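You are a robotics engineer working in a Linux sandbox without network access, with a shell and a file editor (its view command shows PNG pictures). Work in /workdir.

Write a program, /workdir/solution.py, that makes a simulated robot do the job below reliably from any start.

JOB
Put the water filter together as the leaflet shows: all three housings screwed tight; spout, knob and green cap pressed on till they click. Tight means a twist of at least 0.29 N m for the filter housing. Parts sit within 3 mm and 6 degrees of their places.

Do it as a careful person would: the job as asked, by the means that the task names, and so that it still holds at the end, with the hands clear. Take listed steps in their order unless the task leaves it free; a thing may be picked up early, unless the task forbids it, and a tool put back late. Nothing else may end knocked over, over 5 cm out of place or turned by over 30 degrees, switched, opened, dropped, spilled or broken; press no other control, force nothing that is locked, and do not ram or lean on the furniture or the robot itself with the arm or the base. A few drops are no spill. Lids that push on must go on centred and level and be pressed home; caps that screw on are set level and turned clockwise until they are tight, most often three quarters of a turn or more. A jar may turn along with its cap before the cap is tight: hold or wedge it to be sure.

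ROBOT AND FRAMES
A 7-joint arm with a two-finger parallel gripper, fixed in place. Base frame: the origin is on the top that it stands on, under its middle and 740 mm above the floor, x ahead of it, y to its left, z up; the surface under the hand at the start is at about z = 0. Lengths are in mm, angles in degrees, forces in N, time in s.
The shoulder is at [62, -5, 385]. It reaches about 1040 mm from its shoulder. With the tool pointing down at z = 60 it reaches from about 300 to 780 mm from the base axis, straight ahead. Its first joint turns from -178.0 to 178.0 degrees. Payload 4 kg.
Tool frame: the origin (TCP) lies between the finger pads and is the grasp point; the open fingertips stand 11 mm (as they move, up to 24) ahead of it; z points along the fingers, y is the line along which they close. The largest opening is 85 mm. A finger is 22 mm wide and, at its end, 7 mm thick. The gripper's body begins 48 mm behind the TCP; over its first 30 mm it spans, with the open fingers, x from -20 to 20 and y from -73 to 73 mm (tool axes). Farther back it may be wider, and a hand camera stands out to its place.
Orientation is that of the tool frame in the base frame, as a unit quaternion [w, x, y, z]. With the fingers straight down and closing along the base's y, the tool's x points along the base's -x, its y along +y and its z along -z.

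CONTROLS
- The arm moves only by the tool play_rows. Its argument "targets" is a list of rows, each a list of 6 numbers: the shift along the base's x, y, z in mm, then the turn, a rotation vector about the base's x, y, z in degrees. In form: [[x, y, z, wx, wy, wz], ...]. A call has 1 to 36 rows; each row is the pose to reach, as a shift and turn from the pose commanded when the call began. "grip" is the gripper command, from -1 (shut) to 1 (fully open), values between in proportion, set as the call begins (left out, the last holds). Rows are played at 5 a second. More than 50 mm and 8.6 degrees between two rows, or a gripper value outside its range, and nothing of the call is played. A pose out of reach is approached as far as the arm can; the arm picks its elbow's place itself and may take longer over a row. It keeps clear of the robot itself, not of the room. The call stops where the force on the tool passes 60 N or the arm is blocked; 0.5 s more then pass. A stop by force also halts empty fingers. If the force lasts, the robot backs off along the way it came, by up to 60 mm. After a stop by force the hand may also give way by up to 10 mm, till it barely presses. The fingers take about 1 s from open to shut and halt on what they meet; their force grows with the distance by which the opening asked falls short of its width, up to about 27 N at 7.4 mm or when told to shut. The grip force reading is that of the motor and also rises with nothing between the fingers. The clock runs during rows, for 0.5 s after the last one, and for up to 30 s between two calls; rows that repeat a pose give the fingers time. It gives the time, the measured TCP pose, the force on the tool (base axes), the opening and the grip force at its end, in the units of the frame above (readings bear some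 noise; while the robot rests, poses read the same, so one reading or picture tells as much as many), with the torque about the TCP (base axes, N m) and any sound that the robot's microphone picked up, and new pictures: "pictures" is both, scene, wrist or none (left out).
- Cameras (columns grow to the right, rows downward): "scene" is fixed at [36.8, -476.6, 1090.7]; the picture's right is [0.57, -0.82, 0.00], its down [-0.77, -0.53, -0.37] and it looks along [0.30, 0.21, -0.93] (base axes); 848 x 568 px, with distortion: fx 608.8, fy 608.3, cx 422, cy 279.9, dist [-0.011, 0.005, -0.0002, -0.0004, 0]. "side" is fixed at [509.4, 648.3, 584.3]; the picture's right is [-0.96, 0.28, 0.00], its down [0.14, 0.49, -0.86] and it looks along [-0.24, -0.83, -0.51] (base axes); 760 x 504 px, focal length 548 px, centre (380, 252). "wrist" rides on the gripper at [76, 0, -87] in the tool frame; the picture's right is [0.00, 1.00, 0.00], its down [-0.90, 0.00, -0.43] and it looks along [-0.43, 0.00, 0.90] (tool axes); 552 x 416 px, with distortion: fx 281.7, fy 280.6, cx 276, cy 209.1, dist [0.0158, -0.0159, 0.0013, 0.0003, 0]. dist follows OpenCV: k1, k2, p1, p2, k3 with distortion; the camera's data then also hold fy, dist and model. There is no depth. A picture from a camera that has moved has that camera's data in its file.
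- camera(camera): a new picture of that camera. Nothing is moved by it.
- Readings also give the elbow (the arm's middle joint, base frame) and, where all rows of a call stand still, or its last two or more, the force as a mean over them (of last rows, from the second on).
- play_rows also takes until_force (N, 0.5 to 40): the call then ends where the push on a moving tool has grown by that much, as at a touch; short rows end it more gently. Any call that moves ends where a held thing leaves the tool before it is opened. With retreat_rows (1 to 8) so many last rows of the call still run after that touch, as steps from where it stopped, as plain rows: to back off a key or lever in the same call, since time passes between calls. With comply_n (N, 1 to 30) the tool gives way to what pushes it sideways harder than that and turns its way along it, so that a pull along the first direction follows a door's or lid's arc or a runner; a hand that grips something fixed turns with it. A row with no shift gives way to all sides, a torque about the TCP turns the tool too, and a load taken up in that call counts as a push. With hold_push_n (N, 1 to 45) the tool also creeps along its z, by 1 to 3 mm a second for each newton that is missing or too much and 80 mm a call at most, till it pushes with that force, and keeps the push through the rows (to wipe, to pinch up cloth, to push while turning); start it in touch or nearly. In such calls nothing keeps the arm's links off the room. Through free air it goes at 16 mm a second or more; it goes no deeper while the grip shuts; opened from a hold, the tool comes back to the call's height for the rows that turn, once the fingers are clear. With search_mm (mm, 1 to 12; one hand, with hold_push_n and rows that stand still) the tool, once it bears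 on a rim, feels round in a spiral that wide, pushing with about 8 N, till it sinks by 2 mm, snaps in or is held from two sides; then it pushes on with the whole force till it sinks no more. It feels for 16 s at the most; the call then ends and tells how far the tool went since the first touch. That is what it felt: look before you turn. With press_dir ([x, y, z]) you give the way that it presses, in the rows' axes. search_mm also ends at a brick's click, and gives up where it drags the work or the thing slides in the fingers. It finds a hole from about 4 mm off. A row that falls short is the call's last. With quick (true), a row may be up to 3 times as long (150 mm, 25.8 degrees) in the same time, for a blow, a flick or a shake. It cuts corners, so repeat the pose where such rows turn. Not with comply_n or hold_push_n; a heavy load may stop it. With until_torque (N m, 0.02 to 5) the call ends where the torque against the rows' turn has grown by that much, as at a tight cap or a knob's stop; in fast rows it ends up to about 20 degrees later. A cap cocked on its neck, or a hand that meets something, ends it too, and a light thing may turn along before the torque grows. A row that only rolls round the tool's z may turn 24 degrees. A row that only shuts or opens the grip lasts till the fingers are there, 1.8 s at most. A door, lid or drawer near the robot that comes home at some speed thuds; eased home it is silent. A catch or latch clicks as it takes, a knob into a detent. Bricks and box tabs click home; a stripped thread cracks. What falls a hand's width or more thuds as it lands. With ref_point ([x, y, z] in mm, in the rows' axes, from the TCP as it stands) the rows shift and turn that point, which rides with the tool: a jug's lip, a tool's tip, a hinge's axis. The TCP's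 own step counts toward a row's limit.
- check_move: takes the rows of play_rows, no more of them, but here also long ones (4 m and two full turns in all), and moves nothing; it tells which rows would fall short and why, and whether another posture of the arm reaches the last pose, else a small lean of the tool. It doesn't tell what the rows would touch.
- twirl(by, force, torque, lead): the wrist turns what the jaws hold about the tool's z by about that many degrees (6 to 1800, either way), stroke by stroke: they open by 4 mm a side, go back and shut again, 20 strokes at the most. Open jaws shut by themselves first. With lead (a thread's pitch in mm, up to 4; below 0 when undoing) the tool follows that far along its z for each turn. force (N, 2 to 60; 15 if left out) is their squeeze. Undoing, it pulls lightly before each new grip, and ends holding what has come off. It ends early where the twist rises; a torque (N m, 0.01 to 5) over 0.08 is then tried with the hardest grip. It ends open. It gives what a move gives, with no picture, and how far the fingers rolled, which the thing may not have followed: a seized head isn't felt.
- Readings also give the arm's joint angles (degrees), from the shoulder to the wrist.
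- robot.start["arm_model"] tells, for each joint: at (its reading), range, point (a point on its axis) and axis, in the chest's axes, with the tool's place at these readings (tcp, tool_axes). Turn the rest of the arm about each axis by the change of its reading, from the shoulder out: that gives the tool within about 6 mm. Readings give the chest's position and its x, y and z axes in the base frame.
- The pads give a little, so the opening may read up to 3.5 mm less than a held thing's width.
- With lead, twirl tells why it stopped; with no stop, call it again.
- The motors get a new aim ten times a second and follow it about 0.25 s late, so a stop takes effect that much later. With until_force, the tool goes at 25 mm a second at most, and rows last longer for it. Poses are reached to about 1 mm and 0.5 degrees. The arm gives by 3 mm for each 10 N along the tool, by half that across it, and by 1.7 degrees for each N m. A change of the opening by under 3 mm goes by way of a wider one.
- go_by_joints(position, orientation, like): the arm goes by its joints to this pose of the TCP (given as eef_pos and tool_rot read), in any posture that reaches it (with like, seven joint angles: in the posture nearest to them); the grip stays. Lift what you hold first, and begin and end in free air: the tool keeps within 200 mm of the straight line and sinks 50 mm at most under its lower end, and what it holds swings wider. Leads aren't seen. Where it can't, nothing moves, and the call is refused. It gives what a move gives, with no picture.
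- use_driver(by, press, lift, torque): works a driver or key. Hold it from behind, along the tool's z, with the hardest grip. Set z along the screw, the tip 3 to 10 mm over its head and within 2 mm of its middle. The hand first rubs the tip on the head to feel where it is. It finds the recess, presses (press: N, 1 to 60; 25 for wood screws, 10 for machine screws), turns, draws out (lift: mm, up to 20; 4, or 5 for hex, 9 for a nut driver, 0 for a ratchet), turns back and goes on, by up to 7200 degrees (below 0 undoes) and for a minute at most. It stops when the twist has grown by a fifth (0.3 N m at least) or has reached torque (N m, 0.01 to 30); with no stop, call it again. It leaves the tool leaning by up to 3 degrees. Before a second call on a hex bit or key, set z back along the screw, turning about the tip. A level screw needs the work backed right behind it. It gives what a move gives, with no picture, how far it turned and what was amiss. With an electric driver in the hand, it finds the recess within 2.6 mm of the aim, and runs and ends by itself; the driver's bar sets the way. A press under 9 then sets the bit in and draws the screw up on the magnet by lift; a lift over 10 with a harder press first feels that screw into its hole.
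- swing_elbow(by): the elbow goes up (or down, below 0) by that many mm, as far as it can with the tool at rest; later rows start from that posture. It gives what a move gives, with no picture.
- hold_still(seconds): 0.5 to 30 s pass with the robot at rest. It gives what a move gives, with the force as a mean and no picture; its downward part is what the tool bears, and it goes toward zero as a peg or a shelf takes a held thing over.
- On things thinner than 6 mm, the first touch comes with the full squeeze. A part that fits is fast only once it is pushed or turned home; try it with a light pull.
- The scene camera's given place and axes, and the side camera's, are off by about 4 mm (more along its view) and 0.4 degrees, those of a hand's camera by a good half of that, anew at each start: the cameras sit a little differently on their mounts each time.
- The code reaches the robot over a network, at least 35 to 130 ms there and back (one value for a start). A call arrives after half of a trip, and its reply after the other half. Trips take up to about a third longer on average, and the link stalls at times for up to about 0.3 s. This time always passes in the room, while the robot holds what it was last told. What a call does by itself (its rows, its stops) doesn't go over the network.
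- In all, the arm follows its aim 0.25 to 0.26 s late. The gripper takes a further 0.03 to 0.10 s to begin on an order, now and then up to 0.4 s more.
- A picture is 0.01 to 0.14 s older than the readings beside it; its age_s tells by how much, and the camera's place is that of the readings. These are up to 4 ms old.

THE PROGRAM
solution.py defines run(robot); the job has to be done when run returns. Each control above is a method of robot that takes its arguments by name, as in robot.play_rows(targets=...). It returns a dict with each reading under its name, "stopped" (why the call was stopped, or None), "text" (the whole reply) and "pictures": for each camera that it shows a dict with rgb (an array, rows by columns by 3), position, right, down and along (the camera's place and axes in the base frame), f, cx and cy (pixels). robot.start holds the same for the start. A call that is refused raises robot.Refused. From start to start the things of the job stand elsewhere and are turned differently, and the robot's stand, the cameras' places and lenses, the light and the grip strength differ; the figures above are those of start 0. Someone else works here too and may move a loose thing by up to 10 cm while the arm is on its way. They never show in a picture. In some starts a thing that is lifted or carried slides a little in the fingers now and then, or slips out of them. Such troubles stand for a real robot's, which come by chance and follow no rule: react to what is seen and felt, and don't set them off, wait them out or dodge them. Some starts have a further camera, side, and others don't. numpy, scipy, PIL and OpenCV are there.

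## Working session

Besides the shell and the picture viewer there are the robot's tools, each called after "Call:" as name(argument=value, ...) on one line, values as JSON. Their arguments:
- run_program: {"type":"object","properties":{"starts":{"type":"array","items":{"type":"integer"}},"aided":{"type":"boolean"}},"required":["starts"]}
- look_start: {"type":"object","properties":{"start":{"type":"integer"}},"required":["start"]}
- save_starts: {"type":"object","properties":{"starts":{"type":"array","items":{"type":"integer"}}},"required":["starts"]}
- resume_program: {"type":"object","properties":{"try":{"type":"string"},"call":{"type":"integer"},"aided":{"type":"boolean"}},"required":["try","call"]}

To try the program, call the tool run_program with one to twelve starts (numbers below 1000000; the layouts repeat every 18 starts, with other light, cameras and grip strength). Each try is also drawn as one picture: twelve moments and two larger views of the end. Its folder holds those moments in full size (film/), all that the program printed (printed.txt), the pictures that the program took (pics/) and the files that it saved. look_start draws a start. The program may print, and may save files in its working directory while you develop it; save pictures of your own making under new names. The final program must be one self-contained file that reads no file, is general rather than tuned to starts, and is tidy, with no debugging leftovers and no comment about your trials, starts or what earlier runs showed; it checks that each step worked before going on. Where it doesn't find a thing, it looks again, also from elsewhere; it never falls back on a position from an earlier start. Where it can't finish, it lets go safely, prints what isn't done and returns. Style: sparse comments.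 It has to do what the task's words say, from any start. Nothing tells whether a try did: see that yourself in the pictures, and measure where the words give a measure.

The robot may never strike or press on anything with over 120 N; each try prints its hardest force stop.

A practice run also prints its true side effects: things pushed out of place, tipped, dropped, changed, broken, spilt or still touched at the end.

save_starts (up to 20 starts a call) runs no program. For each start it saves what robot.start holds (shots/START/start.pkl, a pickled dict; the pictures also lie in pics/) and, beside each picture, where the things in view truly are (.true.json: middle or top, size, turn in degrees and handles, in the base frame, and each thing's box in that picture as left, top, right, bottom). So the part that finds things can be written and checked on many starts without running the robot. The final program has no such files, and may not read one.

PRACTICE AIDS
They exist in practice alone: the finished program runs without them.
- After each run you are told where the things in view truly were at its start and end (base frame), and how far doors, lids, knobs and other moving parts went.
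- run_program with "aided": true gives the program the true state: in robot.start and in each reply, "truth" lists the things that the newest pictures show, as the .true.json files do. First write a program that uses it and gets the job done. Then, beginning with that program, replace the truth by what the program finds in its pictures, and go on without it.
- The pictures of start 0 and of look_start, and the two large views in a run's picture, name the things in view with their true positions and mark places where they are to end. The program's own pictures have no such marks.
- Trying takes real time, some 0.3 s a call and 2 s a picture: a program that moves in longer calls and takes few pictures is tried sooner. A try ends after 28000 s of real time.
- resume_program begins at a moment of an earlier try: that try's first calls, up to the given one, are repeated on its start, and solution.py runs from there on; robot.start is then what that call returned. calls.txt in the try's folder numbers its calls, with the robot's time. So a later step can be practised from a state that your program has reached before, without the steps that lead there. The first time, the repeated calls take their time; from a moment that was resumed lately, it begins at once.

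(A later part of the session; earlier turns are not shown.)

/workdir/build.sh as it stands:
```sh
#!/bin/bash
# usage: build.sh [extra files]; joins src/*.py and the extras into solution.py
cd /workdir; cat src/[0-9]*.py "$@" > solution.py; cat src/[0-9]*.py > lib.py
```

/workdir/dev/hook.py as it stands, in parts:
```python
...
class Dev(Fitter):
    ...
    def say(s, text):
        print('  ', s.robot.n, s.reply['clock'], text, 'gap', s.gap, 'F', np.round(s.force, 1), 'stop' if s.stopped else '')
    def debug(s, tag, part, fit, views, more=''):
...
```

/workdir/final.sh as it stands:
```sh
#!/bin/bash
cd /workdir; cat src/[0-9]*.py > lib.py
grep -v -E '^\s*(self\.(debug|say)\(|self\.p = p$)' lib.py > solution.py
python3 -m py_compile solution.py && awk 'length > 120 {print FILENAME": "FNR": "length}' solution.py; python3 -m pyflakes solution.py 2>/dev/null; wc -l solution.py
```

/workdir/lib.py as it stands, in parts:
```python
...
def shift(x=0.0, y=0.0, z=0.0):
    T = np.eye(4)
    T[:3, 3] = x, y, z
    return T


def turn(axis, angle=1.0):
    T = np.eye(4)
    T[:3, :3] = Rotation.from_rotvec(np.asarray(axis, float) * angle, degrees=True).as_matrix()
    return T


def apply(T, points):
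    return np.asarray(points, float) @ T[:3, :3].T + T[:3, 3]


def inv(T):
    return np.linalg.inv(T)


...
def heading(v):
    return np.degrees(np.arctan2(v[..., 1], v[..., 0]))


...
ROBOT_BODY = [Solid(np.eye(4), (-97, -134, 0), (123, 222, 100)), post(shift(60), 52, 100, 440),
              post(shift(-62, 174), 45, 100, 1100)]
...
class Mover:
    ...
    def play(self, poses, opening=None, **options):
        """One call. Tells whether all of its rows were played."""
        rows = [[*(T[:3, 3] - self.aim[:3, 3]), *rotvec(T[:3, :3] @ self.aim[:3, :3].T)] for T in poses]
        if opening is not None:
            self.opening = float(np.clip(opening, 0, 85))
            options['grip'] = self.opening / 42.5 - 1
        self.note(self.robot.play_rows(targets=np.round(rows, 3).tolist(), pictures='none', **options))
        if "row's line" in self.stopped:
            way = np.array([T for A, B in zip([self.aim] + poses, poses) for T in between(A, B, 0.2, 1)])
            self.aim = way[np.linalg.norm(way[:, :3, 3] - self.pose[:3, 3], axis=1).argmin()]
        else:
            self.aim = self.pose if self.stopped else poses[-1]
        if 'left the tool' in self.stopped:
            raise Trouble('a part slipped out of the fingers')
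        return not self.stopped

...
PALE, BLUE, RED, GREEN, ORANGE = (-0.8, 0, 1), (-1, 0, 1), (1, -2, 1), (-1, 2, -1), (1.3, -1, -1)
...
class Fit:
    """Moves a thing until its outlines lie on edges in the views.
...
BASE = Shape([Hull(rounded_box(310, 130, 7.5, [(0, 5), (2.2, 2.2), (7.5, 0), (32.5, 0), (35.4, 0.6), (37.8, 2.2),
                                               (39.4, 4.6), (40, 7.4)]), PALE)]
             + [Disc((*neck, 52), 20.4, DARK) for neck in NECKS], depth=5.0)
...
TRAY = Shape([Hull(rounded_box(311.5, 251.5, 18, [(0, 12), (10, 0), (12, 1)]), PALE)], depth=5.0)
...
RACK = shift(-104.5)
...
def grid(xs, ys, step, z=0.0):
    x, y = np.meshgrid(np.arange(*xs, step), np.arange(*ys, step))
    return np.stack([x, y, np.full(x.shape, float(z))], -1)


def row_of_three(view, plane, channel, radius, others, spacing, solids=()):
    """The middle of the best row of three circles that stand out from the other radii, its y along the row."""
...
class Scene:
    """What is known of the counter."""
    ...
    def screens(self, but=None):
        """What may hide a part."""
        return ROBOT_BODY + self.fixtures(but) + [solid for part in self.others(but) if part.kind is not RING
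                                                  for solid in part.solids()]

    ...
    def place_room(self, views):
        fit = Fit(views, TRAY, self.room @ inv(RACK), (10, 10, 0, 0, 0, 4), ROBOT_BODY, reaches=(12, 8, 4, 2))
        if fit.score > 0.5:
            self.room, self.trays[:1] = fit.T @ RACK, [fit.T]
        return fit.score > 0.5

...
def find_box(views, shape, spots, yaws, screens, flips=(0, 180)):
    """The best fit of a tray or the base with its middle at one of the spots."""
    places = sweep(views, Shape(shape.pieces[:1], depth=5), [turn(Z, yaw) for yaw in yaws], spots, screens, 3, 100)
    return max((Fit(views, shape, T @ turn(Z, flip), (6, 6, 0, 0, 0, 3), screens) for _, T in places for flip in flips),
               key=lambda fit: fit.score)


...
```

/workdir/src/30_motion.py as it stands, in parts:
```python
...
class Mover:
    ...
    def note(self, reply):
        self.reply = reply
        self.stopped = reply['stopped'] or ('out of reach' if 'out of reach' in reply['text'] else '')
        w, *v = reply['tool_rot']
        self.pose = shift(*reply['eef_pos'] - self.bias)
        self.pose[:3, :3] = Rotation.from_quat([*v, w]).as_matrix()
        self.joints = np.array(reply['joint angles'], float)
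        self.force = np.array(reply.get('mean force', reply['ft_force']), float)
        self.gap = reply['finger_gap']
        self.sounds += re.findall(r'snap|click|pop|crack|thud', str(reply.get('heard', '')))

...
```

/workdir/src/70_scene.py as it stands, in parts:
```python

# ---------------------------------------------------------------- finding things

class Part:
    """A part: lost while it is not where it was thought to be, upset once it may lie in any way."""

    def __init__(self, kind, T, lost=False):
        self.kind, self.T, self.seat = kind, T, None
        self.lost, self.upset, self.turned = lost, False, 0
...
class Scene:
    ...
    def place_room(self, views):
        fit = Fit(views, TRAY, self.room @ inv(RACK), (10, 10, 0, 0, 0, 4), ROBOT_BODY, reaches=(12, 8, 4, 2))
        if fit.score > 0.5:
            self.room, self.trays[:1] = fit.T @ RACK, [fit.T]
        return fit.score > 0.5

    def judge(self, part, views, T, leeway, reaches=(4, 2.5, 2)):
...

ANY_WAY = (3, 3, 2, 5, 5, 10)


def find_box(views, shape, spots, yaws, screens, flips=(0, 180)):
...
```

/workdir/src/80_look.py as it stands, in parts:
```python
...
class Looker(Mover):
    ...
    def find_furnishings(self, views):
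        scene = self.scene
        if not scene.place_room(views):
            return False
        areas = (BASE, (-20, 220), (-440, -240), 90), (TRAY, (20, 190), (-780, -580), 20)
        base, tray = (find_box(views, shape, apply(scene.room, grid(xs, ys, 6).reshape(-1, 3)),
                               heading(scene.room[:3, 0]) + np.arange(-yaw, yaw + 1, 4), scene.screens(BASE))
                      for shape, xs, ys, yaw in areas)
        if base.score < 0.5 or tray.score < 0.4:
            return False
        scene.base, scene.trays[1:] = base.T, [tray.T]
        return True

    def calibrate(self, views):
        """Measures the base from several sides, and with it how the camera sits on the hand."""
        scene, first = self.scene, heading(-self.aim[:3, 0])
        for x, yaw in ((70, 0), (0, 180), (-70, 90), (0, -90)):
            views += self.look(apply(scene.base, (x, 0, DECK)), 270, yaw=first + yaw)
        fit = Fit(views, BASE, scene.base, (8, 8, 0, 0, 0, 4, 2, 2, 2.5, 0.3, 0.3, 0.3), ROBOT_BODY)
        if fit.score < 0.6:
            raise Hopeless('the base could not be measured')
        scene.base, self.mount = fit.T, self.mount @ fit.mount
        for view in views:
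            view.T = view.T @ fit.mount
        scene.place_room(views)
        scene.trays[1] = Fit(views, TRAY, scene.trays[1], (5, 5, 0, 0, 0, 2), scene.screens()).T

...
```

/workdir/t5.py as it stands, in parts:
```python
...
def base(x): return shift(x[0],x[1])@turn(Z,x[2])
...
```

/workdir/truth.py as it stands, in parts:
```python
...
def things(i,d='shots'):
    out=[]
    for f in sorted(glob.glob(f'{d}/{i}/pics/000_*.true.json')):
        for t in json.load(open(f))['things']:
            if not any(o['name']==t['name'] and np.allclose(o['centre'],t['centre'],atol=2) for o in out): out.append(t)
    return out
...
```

View /workdir/runs/037_start3610/film.png

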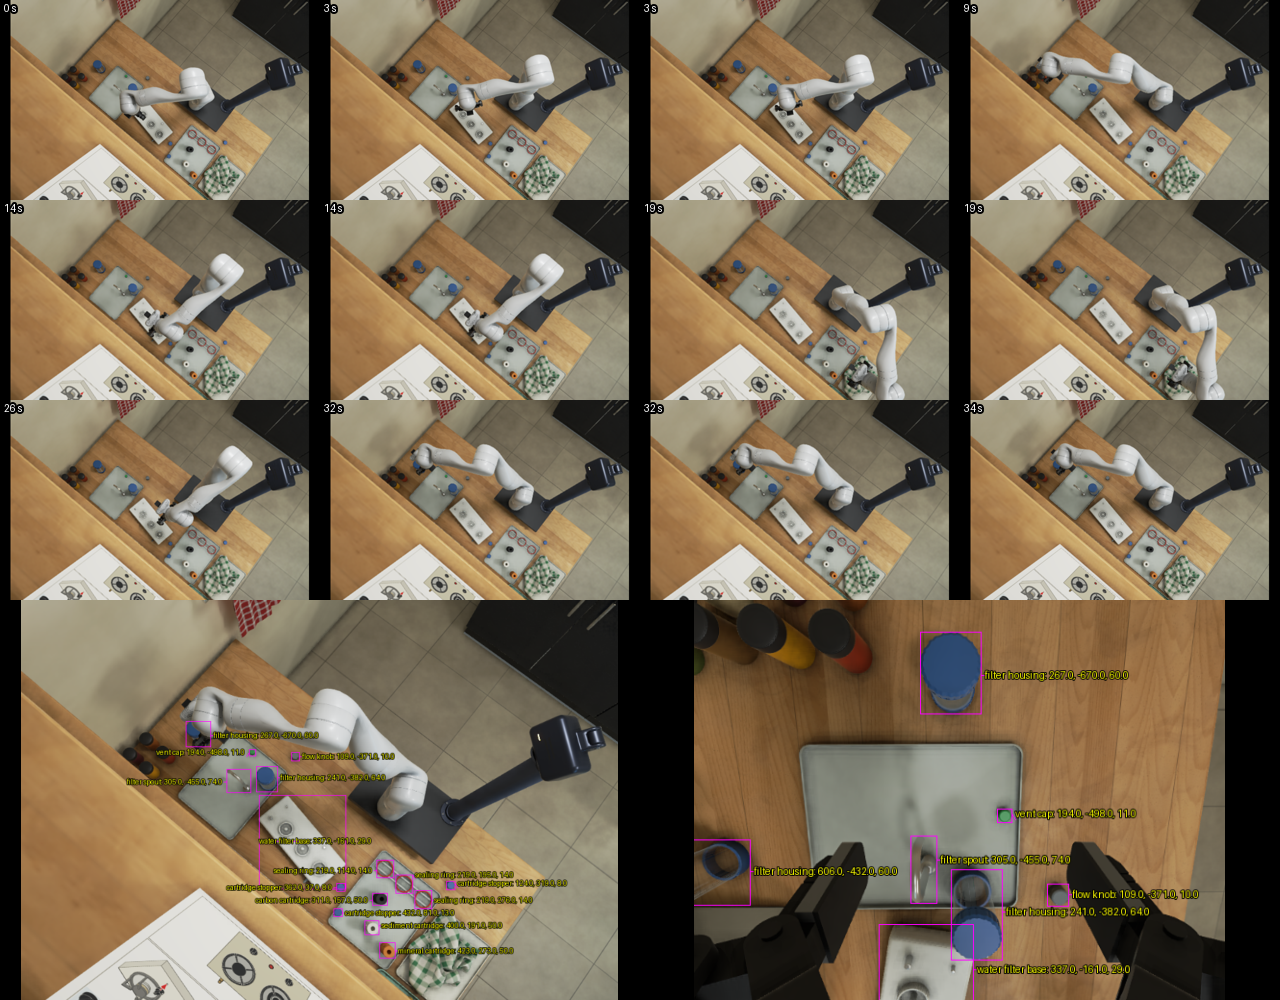

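```bash
cd /workdir && cat src/50_view.py; sed -n 1,40p dev/data.py
```

```text
# ---------------------------------------------------------------- pictures

RAY = np.linspace(0, 1, 30)[:, None]


def camera_pose(picture):
    T = shift(*picture['position'])
    T[:3, :3] = Rotation.from_matrix(np.transpose([picture['right'], picture['down'], picture['along']])).as_matrix()
    return T


class View:
    """A picture with its camera, and what of the hand is in the way."""

    def __init__(self, picture, hand=()):
        self.rgb = cv2.GaussianBlur(picture['rgb'] * np.float32([1, 1, 1.06]), (0, 0), 0.6)
        self.level = np.percentile(self.rgb[::4, ::4].mean(2), 70)
        self.T = camera_pose(picture)
        self.hand = list(hand)
        self.focal = np.array([picture['f'], picture.get('fy', picture['f'])])
        self.centre = np.array([picture['cx'], picture['cy']]) - 0.5
        self.dist = np.array(picture.get('dist', np.zeros(5)), float)

    @property
    def eye(self):
        return self.T[:3, 3]

    def project(self, points, T=None):
        T = self.T if T is None else T
        p = (np.asarray(points, float) - T[:3, 3]) @ T[:3, :3]
        depth = np.maximum(p[..., 2], 1)
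        x, y = np.clip(p[..., 0] / depth, -30, 30), np.clip(p[..., 1] / depth, -30, 30)
        k1, k2, p1, p2, k3 = self.dist
        r2 = np.minimum(x * x + y * y, 2)
        gain = 1 + r2 * (k1 + r2 * (k2 + r2 * k3))
        bent = np.stack([x * gain + 2 * p1 * x * y + p2 * (r2 + 2 * x * x),
                         y * gain + 2 * p2 * x * y + p1 * (r2 + 2 * y * y)], -1)
        return bent * self.focal + self.centre

    def sees(self, points, solids=()):
        pixels = self.project(points)
        seen = ((pixels > 4) & (pixels < np.array(self.rgb.shape[1::-1]) - 5)).all(-1)
        solids = [*self.hand, *solids]
        if seen.any() and solids:
            middle = points[seen].mean(0)
            spread = np.linalg.norm(points[seen] - middle, axis=1).max()
            ray = middle + RAY * (self.eye - middle)
            width = (1 - RAY) * spread + np.linalg.norm(ray[1] - ray[0]) / 2
            gaps = np.linalg.norm(ray[:, None] - [solid.T[:3, 3] for solid in solids], axis=2) - width
            for solid, gap in zip(solids, gaps.min(0)):
                if gap < solid.reach and (solid.distance(ray) < width[:, 0]).any():
                    seen[seen] = ~solid.hides(points[seen], self.eye)
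        return seen

    def sample(self, pixels):
        flat = np.reshape(pixels, (-1, 2)).astype(np.float32)
        grid = np.resize(flat, (len(flat) // 512 + 1, 512, 2))
        values = cv2.remap(self.rgb, grid[..., 0], grid[..., 1], cv2.INTER_LINEAR, borderMode=cv2.BORDER_REPLICATE)
        return values.reshape(-1, 3)[:len(flat)].reshape(*pixels.shape[:-1], 3)

    def tints(self, rgb):
        """Logarithms of red over green, of blue over green and of the brightness within this picture."""
        r, g, b = np.moveaxis(np.log((rgb + 6) / self.level), -1, 0)
        return r - g, b - g, (r + g + b) / 3


def ramp(x, low, high):
    return np.clip((x - low) / (high - low), 0, 1)


# Mixes of red, green and blue that are higher on a piece than around it; ANY is for whatever change.
PALE, BLUE, RED, GREEN, ORANGE = (-0.8, 0, 1), (-1, 0, 1), (1, -2, 1), (-1, 2, -1), (1.3, -1, -1)
DARK = (-0.33, -0.33, -0.33)
ANY = ((0.5, 1.2), (0.5, 0), (0.5, -1.2))


def contrast(step, channel):
    step = step @ np.float32(channel)
    return np.linalg.norm(step, axis=-1) if channel is ANY else step


class Hull:
    """A convex piece, told from what is behind it by a channel."""

    def __init__(self, cloud, channel):
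        self.cloud, self.channel = cloud, channel

    def outline(self, view, T):
        """Points of the silhouette in the thing's frame, and their outward normals in the picture."""
        pixels = view.project(apply(T, self.cloud))
        order = cv2.convexHull(pixels.astype(np.float32), returnPoints=False)[:, 0]
        order = np.append(order, order[0])
        along = np.append(0, np.cumsum(np.linalg.norm(np.diff(pixels[order], axis=0), axis=1) + 1e-9))
        marks = np.linspace(0, along[-1], int(np.clip(along[-1] / 3, 24, 160)), endpoint=False)
        points = np.stack([np.interp(marks, along, self.cloud[order, k]) for k in range(3)], 1)
        tangent = unit(np.diff(pixels[order], axis=0))[np.searchsorted(along, marks, 'right') - 1]
        return points, tangent[:, ::-1] * [1, -1]


class Disc:
    """A round face or hole, seen only from the side that it faces."""

    def __init__(self, middle, radius, channel, facing=1):
        self.middle, self.channel, self.facing = np.array(middle, float), channel, facing
        self.cloud = self.middle + circle(radius)

    def outline(self, view, T):
        if unit(apply(inv(T), view.eye) - self.middle)[2] * self.facing < 0.35:
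            return np.zeros((0, 3)), np.zeros((0, 2))
        return Hull.outline(self, view, T)


class Tube:
    """A round tube along a line of points."""

    def __init__(self, line, radius, channel):
        self.cloud, self.radius, self.channel = line, radius, channel

    def outline(self, view, T):
        across = np.cross(unit(np.gradient(self.cloud, axis=0)), unit(apply(inv(T), view.eye) - self.cloud))
        side_on = np.linalg.norm(across, axis=1) > 0.35
        line, across = self.cloud[side_on], self.radius * unit(across[side_on])
        points = np.vstack([line + across, line - across])
        return points, unit(view.project(apply(T, points)) - view.project(apply(T, np.vstack([line, line]))))


class Shape:
    """What a thing looks like. Its cores may hide its own pieces; no piece is thinner than twice its depth."""

    def __init__(self, pieces, cores=(), depth=4.0, colour=None):
        self.pieces, self.cores, self.depth, self.colour = pieces, cores, depth, colour

    def outlines(self, view, T, solids):
        solids = [*solids, *(core.at(T) for core in self.cores)]
        for k, piece in enumerate(self.pieces):
            points, normals = piece.outline(view, T)
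            seen = view.sees(apply(T, points), solids)
            yield k, points[seen], normals[seen], len(seen)


def likeness(views, shape, T, offsets, solids):
    """How well the thing would match the views at T, shifted by each of the small offsets."""
    match, seen = np.zeros((len(shape.pieces), len(offsets))), np.full(len(shape.pieces), 1e-6)
    for view in views:
        for k, points, normals, count in shape.outlines(view, T, solids):
            if len(points):
                share, every = len(points) / count, count // 32 + 1
                points, normals = apply(T, points[::every]), normals[::every]
                pixels = view.project(points + offsets[:, None])
                across = normals * shape.depth * view.focal[0] / np.linalg.norm(points - view.eye, axis=1)[:, None]
                inside, outside = view.sample(pixels - across), view.sample(pixels + across)
                step = contrast(inside - outside, shape.pieces[k].channel) / ((inside + outside).mean(-1) / 2 + 15)
                coloured = shape.colour(*view.tints(inside)) if shape.colour and k == 0 else 1
                match[k] += share * (ramp(step, 0.03, 0.25) * coloured).mean(1)
                seen[k] += share
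    weights = np.minimum(seen, 1) * np.where(np.arange(len(seen)), 0.5, 1)
    return np.exp(weights @ np.log(match / seen[:, None] + 0.02) / weights.sum()) * seen[0] / (seen[0] + 0.25)


def find_edges(view, pixels, normals, channel, reach):
    """Where the channel falls most steeply along each normal: the offset in pixels, and the fall."""
    s = np.arange(-reach - 1.5, reach + 1.6, 0.5)
    profile = view.sample(pixels[:, None] + s[:, None] * normals[:, None])
    fall = contrast(profile[:, :-4] - profile[:, 4:], channel) / (profile.mean((1, 2))[:, None] + 15)
    s = s[3:-3]
    peaks = fall[:, 1:-1] * ((fall[:, 1:-1] >= fall[:, :-2]) & (fall[:, 1:-1] >= fall[:, 2:]))
    rows, k = np.arange(len(fall)), (np.sqrt(np.maximum(peaks, 0)) * (1 - 0.4 * (s / reach) ** 2)).argmax(1)
    a, b, c = fall[rows, k], fall[rows, k + 1], fall[rows, k + 2]
    return s[k] + 0.25 * np.clip((c - a) / np.maximum(2 * b - a - c, 1e-6), -1, 1), peaks[rows, k]


def moved(p):
    return shift(*p[:3]) @ turn(p[3:6])


class Fit:
    """Moves a thing until its outlines lie on edges in the views.

    It may shift and turn in the frame axes by about leeway; with six more figures the camera's mount may too.
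    Blur makes a piece look a little thicker or thinner, which is allowed for.
    score is the share of the visible outline that lies on an edge, seen how many whole outlines are visible.
    """

    def __init__(self, views, shape, T, leeway, solids=(), axes=None, reaches=(7, 4, 2.5, 2)):
        leeway = np.array([*leeway, *np.zeros(12)][:12] + [0.2] * len(shape.pieces))
        free = np.flatnonzero(leeway)
        axes = T if axes is None else axes
        local, p = inv(axes) @ T, np.zeros(len(leeway))

        def misses(p):
            pose, mount = axes @ moved(p) @ local, moved(p[6:])
            return np.concatenate([((view.project(apply(pose, points), view.T @ mount) - pixels) * normals).sum(1)
                                   + p[12 + k] for view, k, points, pixels, normals, _ in found])

        self.T, self.mount, self.score, self.seen = T, HERE, 0.0, 0.0
        for reach in reaches:
            found, self.seen = [], 0.0
            for view in views:
                outlines = list(shape.outlines(view, self.T, solids))
                self.seen += sum(len(entry[1]) for entry in outlines) / (sum(entry[3] for entry in outlines) + 1e-6)
                for k, points, normals, _ in outlines:
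                    if len(points):
                        pixels = view.project(apply(self.T, points), view.T @ self.mount) + p[12 + k] * normals
                        offset, fall = find_edges(view, pixels, normals, shape.pieces[k].channel, reach)
                        found.append((view, k, points, pixels + offset[:, None] * normals, normals, fall))
            if not found:
                self.score = 0.0
                return
            sure = ramp(np.concatenate([entry[-1] for entry in found]), 0.02, 0.09)
            for _ in range(3):
                miss = misses(p)
                weight = sure / (1 + (miss / (0.25 * reach)) ** 2) / reach
                J = np.stack([misses(p + 0.1 * np.eye(len(p))[k]) - miss for k in free], 1) * 10
                p[free] -= np.linalg.solve(J.T * weight @ J + np.diag(leeway[free] ** -2.0),
                                           J.T * weight @ miss + p[free] / leeway[free] ** 2)
            self.T, self.mount = axes @ moved(p) @ local, moved(p[6:])
            self.score = float(np.mean(sure * ramp(np.abs(misses(p)), 1.3, 0.6)))
            self.p = p

from dev.util import *
from truth import things
import pickle, os
def runs(pat='runs/01[01]_start*'):
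    out = []
    for d in sorted(glob.glob(pat), key=lambda d: int(d.split('start')[1])):
        s = int(d.split('start')[1]); T = things(s % 18)
        log = json.load(open(d + '/log.json'))
        fs = [f for f in sorted(glob.glob(d + '/pics/*.png')) if not os.path.basename(f).startswith('000')]
        R = [t for t in T if t['name'] == 'sealing ring']
        F = shift(*np.mean([t['centre'][:2] for t in R], 0)) @ turn(Z, R[0]['yaw'] + 90)
        out.append(dict(dir=d, start=s, things=T, F=F, log=log, files=fs))
    return out
def key(t):
    return [k for k in ('vent', 'knob', 'stopper', 'sediment', 'carbon', 'mineral', 'housing', 'spout', 'ring', 'base') if k in t['name']][0]
def calibrated(pat='runs/01[01]_start*'):
    """runs with views (mount-corrected), base pose"""
    R = runs(pat)
    for r in R:
        t = [t for t in r['things'] if key(t) == 'base'][0]
        B0 = shift(*t['centre'][:2]) @ turn(Z, t['yaw']) @ shift(y=-9.5)
        r['views'] = [V(f, 85) for f in r['files']]
        for v, l in zip(r['views'], r['log']): v.tag = l['tag']
        f = Fit([v for v in r['views'] if v.tag != 'scene'], BASE, B0, (10, 10, 0, 0, 0, 5, 2, 2, 2, .3, .3, .3))
        r['B'], r['mount'], r['fit'] = f.T, f.mount, f
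        for v in r['views']:
            if v.tag != 'scene': v.T = v.T @ f.mount
    return R
def tpose(t):
    return shift(*t['centre'][:2], t['foot_top_z'][0]) @ turn(Z, t['yaw'])
np.set_printoptions(suppress=True, linewidth=200)
KINDS = dict(housing=HOUSING, mineral=MINERAL, carbon=CARBON, stopper=STOPPER, vent=CAP, ring=RING, spout=SPOUT, sediment=SEDIMENT, knob=KNOB)
def dd(A, B):
    D = inv(A) @ B; return np.round([*D[:2, 3], heading(D[:3, 0])], 1)
```

```bash
cd /workdir && cat > dev/tmp1.py <<'E'
from dev.data import *
d='runs/037_start3610/pics/'
fs=sorted(f for f in glob.glob(d+'*wrist.png') if int(os.path.basename(f)[:3])>3)
views=[V(f,85) for f in fs]
plane=grid((-500, 900), (-900, 900), 2, 14)
vs=[V(f) for f in (d+'000_scene.png',d+'000_side.png',d+'002_wrist.png',d+'003_scene.png')]
rows=[row_of_three(v, plane, RED, 27, (19, 35), 81, ROBOT_BODY) for v in vs]
for s,T in rows: print(round(s,2), T[:3,3], heading(T[:3,0]))
room=max(rows,key=lambda r:r[0])[1]
if apply(inv(room),(0,0,0))[0]>0: room=room@turn(Z,180)
for vv in (views[:5],views):
    sc=Scene(room)
    fit = Fit(vv, TRAY, sc.room @ inv(RACK), (10, 10, 0, 0, 0, 4), ROBOT_BODY, reaches=(12, 8, 4, 2))
    print('tray0',fit.score,fit.seen,fit.T[:3,3],heading(fit.T[:3,0]))
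    sc.place_room(vv)
    areas = (BASE, (-20, 220), (-440, -240), 90), (TRAY, (20, 190), (-780, -580), 20)
    for shape, xs, ys, yaw in areas:
        f=find_box(vv, shape, apply(sc.room, grid(xs, ys, 6).reshape(-1, 3)), heading(sc.room[:3, 0]) + np.arange(-yaw, yaw + 1, 4), sc.screens(BASE))
        print(f.score,f.seen,f.T[:3,3],heading(f.T[:3,0]))
E
python3 -m dev.tmp1
```

```text
0.39 [228. 188.   0.] 0.0
0.07 [252. 234.   0.] 0.0
0.04 [184. 158.   0.] -0.4774537773095773
0.39 [228. 188.   0.] 0.0
tray0 0.45182767866151946 2.462499984609375 [322.82800616 193.08574153   0.        ] 0.08304535356993319
0.5926367054390693 2.78245903452976 [ 324.49589917 -160.96270317    0.        ] -100.80869371001442
0.6666453828756665 1.8687499883203127 [ 325.37404867 -478.06799943    0.        ] 0.15661998682163378
tray0 0.4843547592564735 4.537499971640625 [321.57846431 193.60587028   0.        ] 0.08994385141676114
0.4969329765181241 5.197434651496212 [ 325.43906942 -161.2418475     0.        ] -100.71970885439627
0.4479402465799827 3.393749978789063 [ 324.46531128 -477.80229491    0.        ] -179.96280504877396
```

```bash
cd /workdir && cat > dev/tmp1.py <<'E'
from dev.data import *
import sys
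M=(2,2,2.5,.3,.3,.3)
for d in sorted(glob.glob('runs/037_start*')+glob.glob('runs/028_start*')+glob.glob('runs/02[67]_start*')):
    s=int(d.split('start')[1]); T=things(s%18)
    fs=sorted((f for f in glob.glob(d+'/pics/*wrist.png') if int(os.path.basename(f).split('_')[0])>3), key=lambda f:int(os.path.basename(f).split('_')[0]))
    if len(fs)<9: continue
    R=[t for t in T if t['name']=='sealing ring']
    F=shift(*np.mean([t['centre'][:2] for t in R],0))@turn(Z,R[0]['yaw']+90)@shift(8,-6)
    vv=[V(f,85) for f in fs[:5]]; sc=Scene(F); out=''
    f=Fit(vv,TRAY,F@inv(RACK),(10,10,0,0,0,4),ROBOT_BODY,reaches=(12,8,4,2)); g=Fit(vv,TRAY,f.T,(10,10,0,0,0,4,*M),ROBOT_BODY)
    w=max(Fit(vv,TRAY,f.T@shift(*o),(10,10,0,0,0,4,*M),ROBOT_BODY).score for o in ((50,0),(0,50),(-50,-50)))
    out+=f'tray0 {f.score:.2f} {g.score:.2f} wrong {w:.2f} | '
    sc.room,sc.trays=f.T@RACK,[f.T]
    for shape,xs,ys,yaw in (BASE,(-20,220),(-440,-240),90),(TRAY,(20,190),(-780,-580),20):
        f=find_box(vv,shape,apply(sc.room,grid(xs,ys,6).reshape(-1,3)),heading(sc.room[:3,0])+np.arange(-yaw,yaw+1,4),sc.screens(BASE))
        g=Fit(vv,shape,f.T,(6,6,0,0,0,3,*M),sc.screens(BASE)); w=Fit(vv,shape,f.T@turn(Z,180) if shape is BASE else f.T@shift(50,0),(6,6,0,0,0,3,*M),sc.screens(BASE))
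        out+=f'{f.score:.2f} {g.score:.2f} wrong {w.score:.2f} | '
        if shape is BASE: B=f.T
    if s!=3610:
        va=[V(f,85) for f in fs[:9]]; c=Fit(va,BASE,B,(8,8,0,0,0,4,*M),ROBOT_BODY); out+=f'cal {c.score:.2f} {np.round(c.p[6:12],1)}'
    print(s,out,flush=True)
E
python3 -m dev.tmp1
```

```text
1813 tray0 0.93 0.95 wrong 0.53 | 0.93 0.95 wrong 0.63 | 0.87 0.96 wrong 0.46 | cal 0.97 [ 1.2  0.4 -0.2 -0.1 -0.1  0.1]
1814 tray0 0.82 0.97 wrong 0.58 | 0.80 0.93 wrong 0.58 | 0.61 0.83 wrong 0.38 | cal 0.97 [-1.8  2.2  4.3 -0.   0.1  0.2]
1818 tray0 0.81 0.96 wrong 0.58 | 0.74 0.98 wrong 0.64 | 0.67 0.92 wrong 0.44 | cal 0.98 [ 1.8 -2.5  3.8  0.1 -0.2 -0.2]
1820 tray0 0.96 0.97 wrong 0.59 | 0.96 0.96 wrong 0.62 | 0.87 0.95 wrong 0.43 | cal 0.98 [-0.5  1.7 -0.8  0.2 -0.3 -0.1]
1822 tray0 0.62 0.99 wrong 0.60 | 0.75 0.99 wrong 0.64 | 0.61 0.99 wrong 0.46 | cal 0.99 [-1.4 -1.6  5.6  0.2  0.1  0.1]
1824 tray0 0.66 1.00 wrong 0.55 | 0.70 0.93 wrong 0.59 | 0.54 0.87 wrong 0.41 | cal 0.97 [-2.7 -1.5  5.5 -0.1 -0.2 -0. ]
1831 tray0 0.80 0.95 wrong 0.59 | 0.91 0.99 wrong 0.67 | 0.99 1.00 wrong 0.48 | cal 0.99 [-1.5  0.4  1.4  0.  -0.2 -0.2]
1832 tray0 0.87 0.97 wrong 0.58 | 0.88 0.95 wrong 0.61 | 0.78 0.83 wrong 0.38 | cal 0.98 [-2.   1.   2.3  0.2 -0.1  0.1]
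5401 tray0 0.71 0.90 wrong 0.57 | 0.83 0.97 wrong 0.63 | 0.61 0.85 wrong 0.49 | cal 0.99 [-0.8  0.8 -4.1  0.2  0.1 -0. ]
5402 tray0 0.96 0.97 wrong 0.56 | 0.96 0.97 wrong 0.63 | 0.88 0.87 wrong 0.44 | cal 0.98 [ 0.7 -3.  -0.   0.2 -0.2 -0.1]
5403 tray0 0.75 0.98 wrong 0.58 | 0.83 0.96 wrong 0.63 | 0.87 0.94 wrong 0.48 | cal 0.98 [ 0.  -1.4  2.8  0.2 -0.  -0. ]
5404 tray0 0.58 0.99 wrong 0.59 | 0.70 0.99 wrong 0.64 | 0.62 0.98 wrong 0.45 | cal 0.99 [ 0.7 -2.2  5.1  0.   0.1 -0.2]
5405 tray0 0.59 0.96 wrong 0.63 | 0.69 1.00 wrong 0.66 | 0.51 0.92 wrong 0.43 | cal 0.99 [-0.4 -0.8 -7.  -0.1 -0.3 -0.1]
5406 tray0 0.84 1.00 wrong 0.59 | 0.86 0.93 wrong 0.59 | 0.89 0.90 wrong 0.37 | cal 0.97 [-0.7  0.3 -2.4 -0.   0.2  0.1]
3600 tray0 0.95 0.95 wrong 0.56 | 0.99 0.99 wrong 0.65 | 0.95 0.93 wrong 0.44 | cal 0.99 [ 1.3 -2.9 -0.8  0.1  0.1 -0. ]
3607 tray0 0.74 0.93 wrong 0.57 | 0.77 0.99 wrong 0.64 | 0.74 0.92 wrong 0.48 | cal 0.99 [ 2.9 -0.9 -3.  -0.1  0.1  0.3]
3608 tray0 0.96 1.00 wrong 0.62 | 0.93 0.98 wrong 0.64 | 0.91 0.91 wrong 0.42 | cal 0.99 [-2.9  0.5 -1.7 -0.1 -0.2 -0.2]
3609 tray0 0.78 0.99 wrong 0.57 | 0.79 0.97 wrong 0.62 | 0.74 0.88 wrong 0.48 | cal 0.98 [ 1.4 -1.6  3.2  0.2 -0.1 -0.2]
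3610 tray0 0.45 0.97 wrong 0.54 | 0.59 0.96 wrong 0.62 | 0.64 0.96 wrong 0.48 | 
3611 tray0 0.79 0.92 wrong 0.55 | 0.83 0.88 wrong 0.58 | 0.84 0.89 wrong 0.46 | cal 0.93 [ 5.5  1.4 -1.3 -0.1 -0.4  0.1]
3612 tray0 0.88 0.99 wrong 0.55 | 0.81 0.97 wrong 0.63 | 0.93 0.91 wrong 0.47 | cal 0.98 [-1.6 -1.   2.3  0.2 -0.  -0.2]
3613 tray0 0.94 0.95 wrong 0.53 | 0.91 0.95 wrong 0.64 | 0.87 1.00 wrong 0.48 | cal 0.97 [-0.4 -1.3 -1.3 -0.1 -0.2 -0.2]
3614 tray0 0.97 0.97 wrong 0.57 | 0.96 0.96 wrong 0.61 | 0.83 0.83 wrong 0.39 | cal 0.98 [0.4 0.4 0.5 0.1 0.3 0.1]
3615 tray0 0.58 0.92 wrong 0.58 | 0.80 0.97 wrong 0.61 | 0.74 0.94 wrong 0.44 | cal 0.99 [ 0.4 -0.2  4.2  0.2 -0.1 -0.1]
3616 tray0 0.88 0.99 wrong 0.58 | 0.82 0.97 wrong 0.61 | 0.86 0.93 wrong 0.53 | cal 0.99 [ 0.8 -1.8  1.4  0.2 -0.1 -0.1]
3617 tray0 0.93 0.96 wrong 0.57 | 0.89 0.97 wrong 0.61 | 0.98 0.96 wrong 0.42 | cal 0.99 [-0.6  2.   1.6 -0.1  0.2 -0.3]
```

```bash
cd /workdir && python3 - <<'E'
from dev.ed import sub, cut
sub('src/70_scene.py','''        if fit.score > 0.5:
            self.room, self.trays[:1] = fit.T @ RACK, [fit.T]
        return fit.score > 0.5
''','''        if found := is_there(views, TRAY, fit.T, ROBOT_BODY):
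            self.room, self.trays[:1] = fit.T @ RACK, [fit.T]
        return found
''')
sub('src/70_scene.py','''ANY_WAY = (3, 3, 2, 5, 5, 10)

''','''def is_there(views, shape, T, screens):
    """Tells whether a tray or the base is at about T, however the camera sits on the hand."""
    return Fit(views, shape, T, (6, 6, 0, 0, 0, 3, *MOUNT), screens).score > 0.6

''')
sub('src/70_scene.py','''# ---------------------------------------------------------------- finding things

''','''# ---------------------------------------------------------------- finding things

ANY_WAY = (3, 3, 2, 5, 5, 10)
MOUNT = (2, 2, 3.5, 0.3, 0.3, 0.3)


''')
sub('src/80_look.py','''        if base.score < 0.5 or tray.score < 0.4:
''','''        if not (is_there(views, BASE, base.T, ROBOT_BODY) and is_there(views, TRAY, tray.T, ROBOT_BODY)):
''')
sub('src/80_look.py','(8, 8, 0, 0, 0, 4, 2, 2, 2.5, 0.3, 0.3, 0.3)','(8, 8, 0, 0, 0, 4, *MOUNT)')
E
for d in runs/037_start* runs/02[67]_start*; do echo -n "${d: -4} "; awk '/^VENT CAP/,/^KNOB/' $d/log.txt | grep -v "hover\|base\|held\|VENT\|KNOB\|shut" | sed -E 's/ +/ /g; s/stopped in row[^;]*;.*(got|one)//; s/gap [0-9.]+//; s/ [0-9]+ [0-9.]+ lowered/ low/; s/seated vent cap .* p \[([^ ]+ +[^ ]+ +[^ ]+).*err/ p \1 err/; s/play_rows//; s/F \[[^]]*\]//; s/stop//' | tr '\n' ' ' | cut -c1-230; echo; done | grep -v '^$'
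```

```text
3600  low 3: [ 0.1 -0.1 0.1]     ~ 39   snap  low 17: [-0.2 -0.1 -1. ]      p -0.2 -0.4 -0.1 err [0.7 0.4 0.2] true tilt 0 
3607  low 3: [-0.2 0.1 1.4]     low 17: [ 0.3 -0.3 -3.1]     ~ 40  None snap  low 25: [-0.1 -0.2 1. ]      p -0.2 -0.1 0.7 err [-0. 1.2 -1.1] true tilt 0 
3608  27 74.5 MOVE carbon cartridge from lean 0 to 0 cost 3     low 3: [0.4 0.1 0.3]     inspect carbon cartridge [46, 49, 51, 53] score 0.87 seen 4.0 p [0.3 1.9 0. 0. 0. 0. ] lean 0 worth 0.84 err [ 0.1 -0.1 0. ] true tilt 0  58 151.9
3609  28 87.6 SLIDE [28. -8. 0.] cost 109 [-33. 47. -12. 134. -3. 11. 145.] tilt 165 [44.22925526]     37 111.7 slid [27.7 -8.2 -0. ]     low 3: [-0. 0.2 1. ]     ~ 59   snap  low 17: [ 0.5 -0.2 -0.1]      p -0.3 0.1 0.2 err [-1.2 0.8 
3610 
3611  low 3: [-0.3 -0.1 0.6]     ~ 42   snap  low 17: [ 0.1 0. -0.6]      p -0.2 -0.4 -0.2 err [-1.4 -0.6 0.1] true tilt 0 
3612  low 3: [-0.3 0.4 0.2]     ~ 36   snap  low 17: [-0.7 0.5 -1.1]      p -0.2 -0.1 -0.7 err [ 0.5 -0.1 -0.4] true tilt 0 
3613  low 3: [-0.5 -0.1 6.4]     55 142.2 felt: [ 0.4 -0.3 -1.3]     low 17: [ 0.4 -0.2 -1.7]      p -0.1 0.1 -0.6 err [ 0.6 -0.6 -0.4] true tilt 0 
3614  low 3: [-0.3 0.1 0.7]     ~ 37   snap  low 17: [-0.6 0.4 -0.4]     seated vent cap [40] score 0.96 seen 1.0 p [ 0.2 0. -0.2 0. 0. 0. ] lean 0 err [ 0.4 -0.2 0.1] true tilt 0 
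3615  low 3: [0.1 0.1 0.7]     ~ 37   snap  low 17: [-0.1 -0.5 -0.9]     seated vent cap [40] score 1.00 seen 0.8 p [ 0.3 0.2 -0.5 0. 0. 0. ] lean 0 err [ 0.5 0.2 -0.3] true tilt 0 
3616  low 3: [0.3 0.1 0.9]     ~ 38   snap  low 17: [ 0.3 0.7 -0.1]      p -0.2 -0.4 -0.6 err [-0.4 1.2 -0.3] true tilt 0 
3617  29 84.9 SLIDE [44. 0. 0.] cost 108 [-45. 47. -14. 136. -3. 9. 138.] tilt 165 [25.45105326]     37 113.0 slid [43. 2.6 -0.2]     low 3: [ 0.3 -0.7 3.3]     ~ 63   snap  low 17: [ 0.3 -1.4 0.8]     seated vent cap [66] score 0.97 s
1813 Trying again, as the vent cap is not where it was.  again vent cap [46, 48] score 0.87 seen 2.0 p [1.1 0.9 0. 0. 0. 0. ] lean 0 worth 0.79 err [0.1 0.4 0.2] true tilt 0  inspect vent cap [51, 55, 57, 59] score 0.88 seen 4.0 p [0.9
1814  low 3: [-0.2 -0. 1.4]     ~ 36   snap  low 17: [-0.4 -0.2 0.1]      p -0.3 -0. 0. err [-0.7 0.6 0.3] true tilt 0 
1818  low 3: [ 0.1 -0.5 1.4]     ~ 39   snap  low 17: [ 0.3 -0.1 0.2]      p -0.8 -0.6 -0.1 err [-0.8 1.5 0.1] true tilt 0 
1820  low 3: [0.2 0.3 1.5]     ~ 41   snap  low 17: [ 0.4 -0.3 -0.4]     seated vent cap [44] score 1.00 seen 0.8 p [ 0.2 0.5 -0.4 0. 0. 0. ] lean 0 err [-0.1 -0.3 -0.2] true tilt 0 
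1822  DROP 31 [152. 78. 260.] lean 7  ~ 32  None thud Trying again, as test drop.  again vent cap [44, 48, 51, 53, 55] score 0.86 seen 4.0 p [-1.1 1.3 0.1 -0.2 0. 1.2] lean 90 worth 0.83 err [0.1 0.3 0.1] true tilt 86  inspect vent cap
1824  DROP 34 [-284. -175. 177.] lean 0  ~ 35  None thud Trying again, as test drop.  again vent cap [45, 47] score 0.77 seen 2.0 p [0.7 0.3 0. 0. 0. 0. ] lean 0 worth 0.70 err [-0.8 -0.6 0.2] true tilt 0  inspect vent cap [50, 52, 56,
1831  DROP 47 [107. -14. 103.] lean 0 Trying again, as test drop.  again vent cap [58, 60] score 0.77 seen 2.0 p [0.4 1.8 0. 0. 0. 0. ] lean 0 worth 0.70 err [-0. -0.2 0.2] true tilt 0  inspect vent cap [62, 65, 67, 69] score 0.95 seen
1832  DROP 32 [-16. 55. 131.] lean 1 Trying again, as test drop.  again vent cap [43, 45] score 0.99 seen 2.0 p [2. 1.1 0. 0. 0. 0. ] lean 0 worth 0.90 err [ 1. -0.3 0.2] true tilt 0  inspect vent cap [47, 49, 51, 53] score 0.93 seen 4
```

```bash
cd /workdir && ./final.sh && python3 - <<'E'
import ast,re,collections
s=open('solution.py').read(); t=ast.parse(s)
words=collections.Counter(re.findall(r'[A-Za-z_]\w*',s))
names=set()
for n in ast.walk(t):
    if isinstance(n,(ast.FunctionDef,ast.ClassDef)): names.add(n.name)
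    if isinstance(n,ast.Name) and isinstance(n.ctx,ast.Store): names.add(n.id)
    if isinstance(n,ast.Attribute) and isinstance(n.ctx,ast.Store): names.add(n.attr)
print('once:',[n for n in names if words[n]==1])
loads={n.attr for n in ast.walk(t) if isinstance(n,ast.Attribute) and isinstance(n.ctx,ast.Load)}
print('attrs never read:',{n.attr for n in ast.walk(t) if isinstance(n,ast.Attribute) and isinstance(n.ctx,ast.Store)}-loads)
for f in ast.walk(t):
    if isinstance(f,ast.FunctionDef):
        st={n.id for n in ast.walk(f) if isinstance(n,ast.Name) and isinstance(n.ctx,ast.Store)}|{a.arg for a in f.args.args}
        ld={n.id for n in ast.walk(f) if isinstance(n,ast.Name) and isinstance(n.ctx,ast.Load)}
        if st-ld-{'_','self'}: print(f.name,st-ld-{'_','self'})
E
grep -n "# \|print(" solution.py | grep -v "# -----" | cut -c1-150; grep -n -i "truth\|debug\|open(\|start [0-9]\|trial" solution.py; grep -n -B3 -A1 "^# -----" solution.py | grep -c . ; awk 'NF==0{b++; next} {if(b>2) print "3+ blank before line " NR; if ($0 ~ /^(# -----|class |def )/ && b<2 && prev !~ /^# -----/) print "few blanks " NR ": " $0; b=0; prev=$0}' solution.py
```

```text
1808 solution.py
once: ['run']
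attrs never read: {'force'}
blue {'w'}
502:# Mixes of red, green and blue that are higher on a piece than around it; ANY is for whatever change.
1210:                toppled = kind in CARTRIDGES and lean_of(fit.T) > 45  # Its foot is then the end that went less far.
1288:                there += 60 * (tools[:, 0, 0] > 0.5)  # The arch would hide the foot from the camera.
1326:        if flat:  # Only fingertips that touch the floor catch it, and a hard squeeze would pop it out.
1364:        squat = kind in (CAP, KNOB, STOPPER)  # Their lean does not show, and pressing rights it.
1594:        if tight and part.turned < 600:  # Tight too soon: it is cocked.
1714:        self.touch(shift(*d + 8 * unit(d)) @ self.aim, 35, 3)  # The arm gives under the friction.
1780:                print(f'Trying again, as {trouble}.')
1805:        print(f'Giving up, as {reason}. Not fitted:', ', '.join(seat.kind.name for seat in fitter.open_seats()))
1807:        print('The water filter is put together.')
59
few blanks 261: # ---------------------------------------------------------------- moving
3+ blank before line 410
```

```bash
cd /workdir && python3 - <<'E'
from dev.ed import sub
import glob
sub('src/30_motion.py',"        self.force = np.array(reply.get('mean force', reply['ft_force']), float)\n",'')
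sub('dev/hook.py',"np.round(s.force, 1)","np.round(s.reply.get('mean force', s.reply['ft_force']), 1)")
for k,f in enumerate(sorted(glob.glob('src/*.py'))):
    s=open(f).read().strip('\n')+'\n'
    open(f,'w').write(('\n\n' if k else '')+s)
E
./final.sh; awk 'NF==0{b++; next} {if(b>2) print "3+ blank before line " NR; if ($0 ~ /^(# -----|class |def )/ && b<2 && prev !~ /^# -----/) print "few blanks " NR ": " $0; b=0; prev=$0}' solution.py; cp solution.py old/final_038.py
```

```text
1807 solution.py
```

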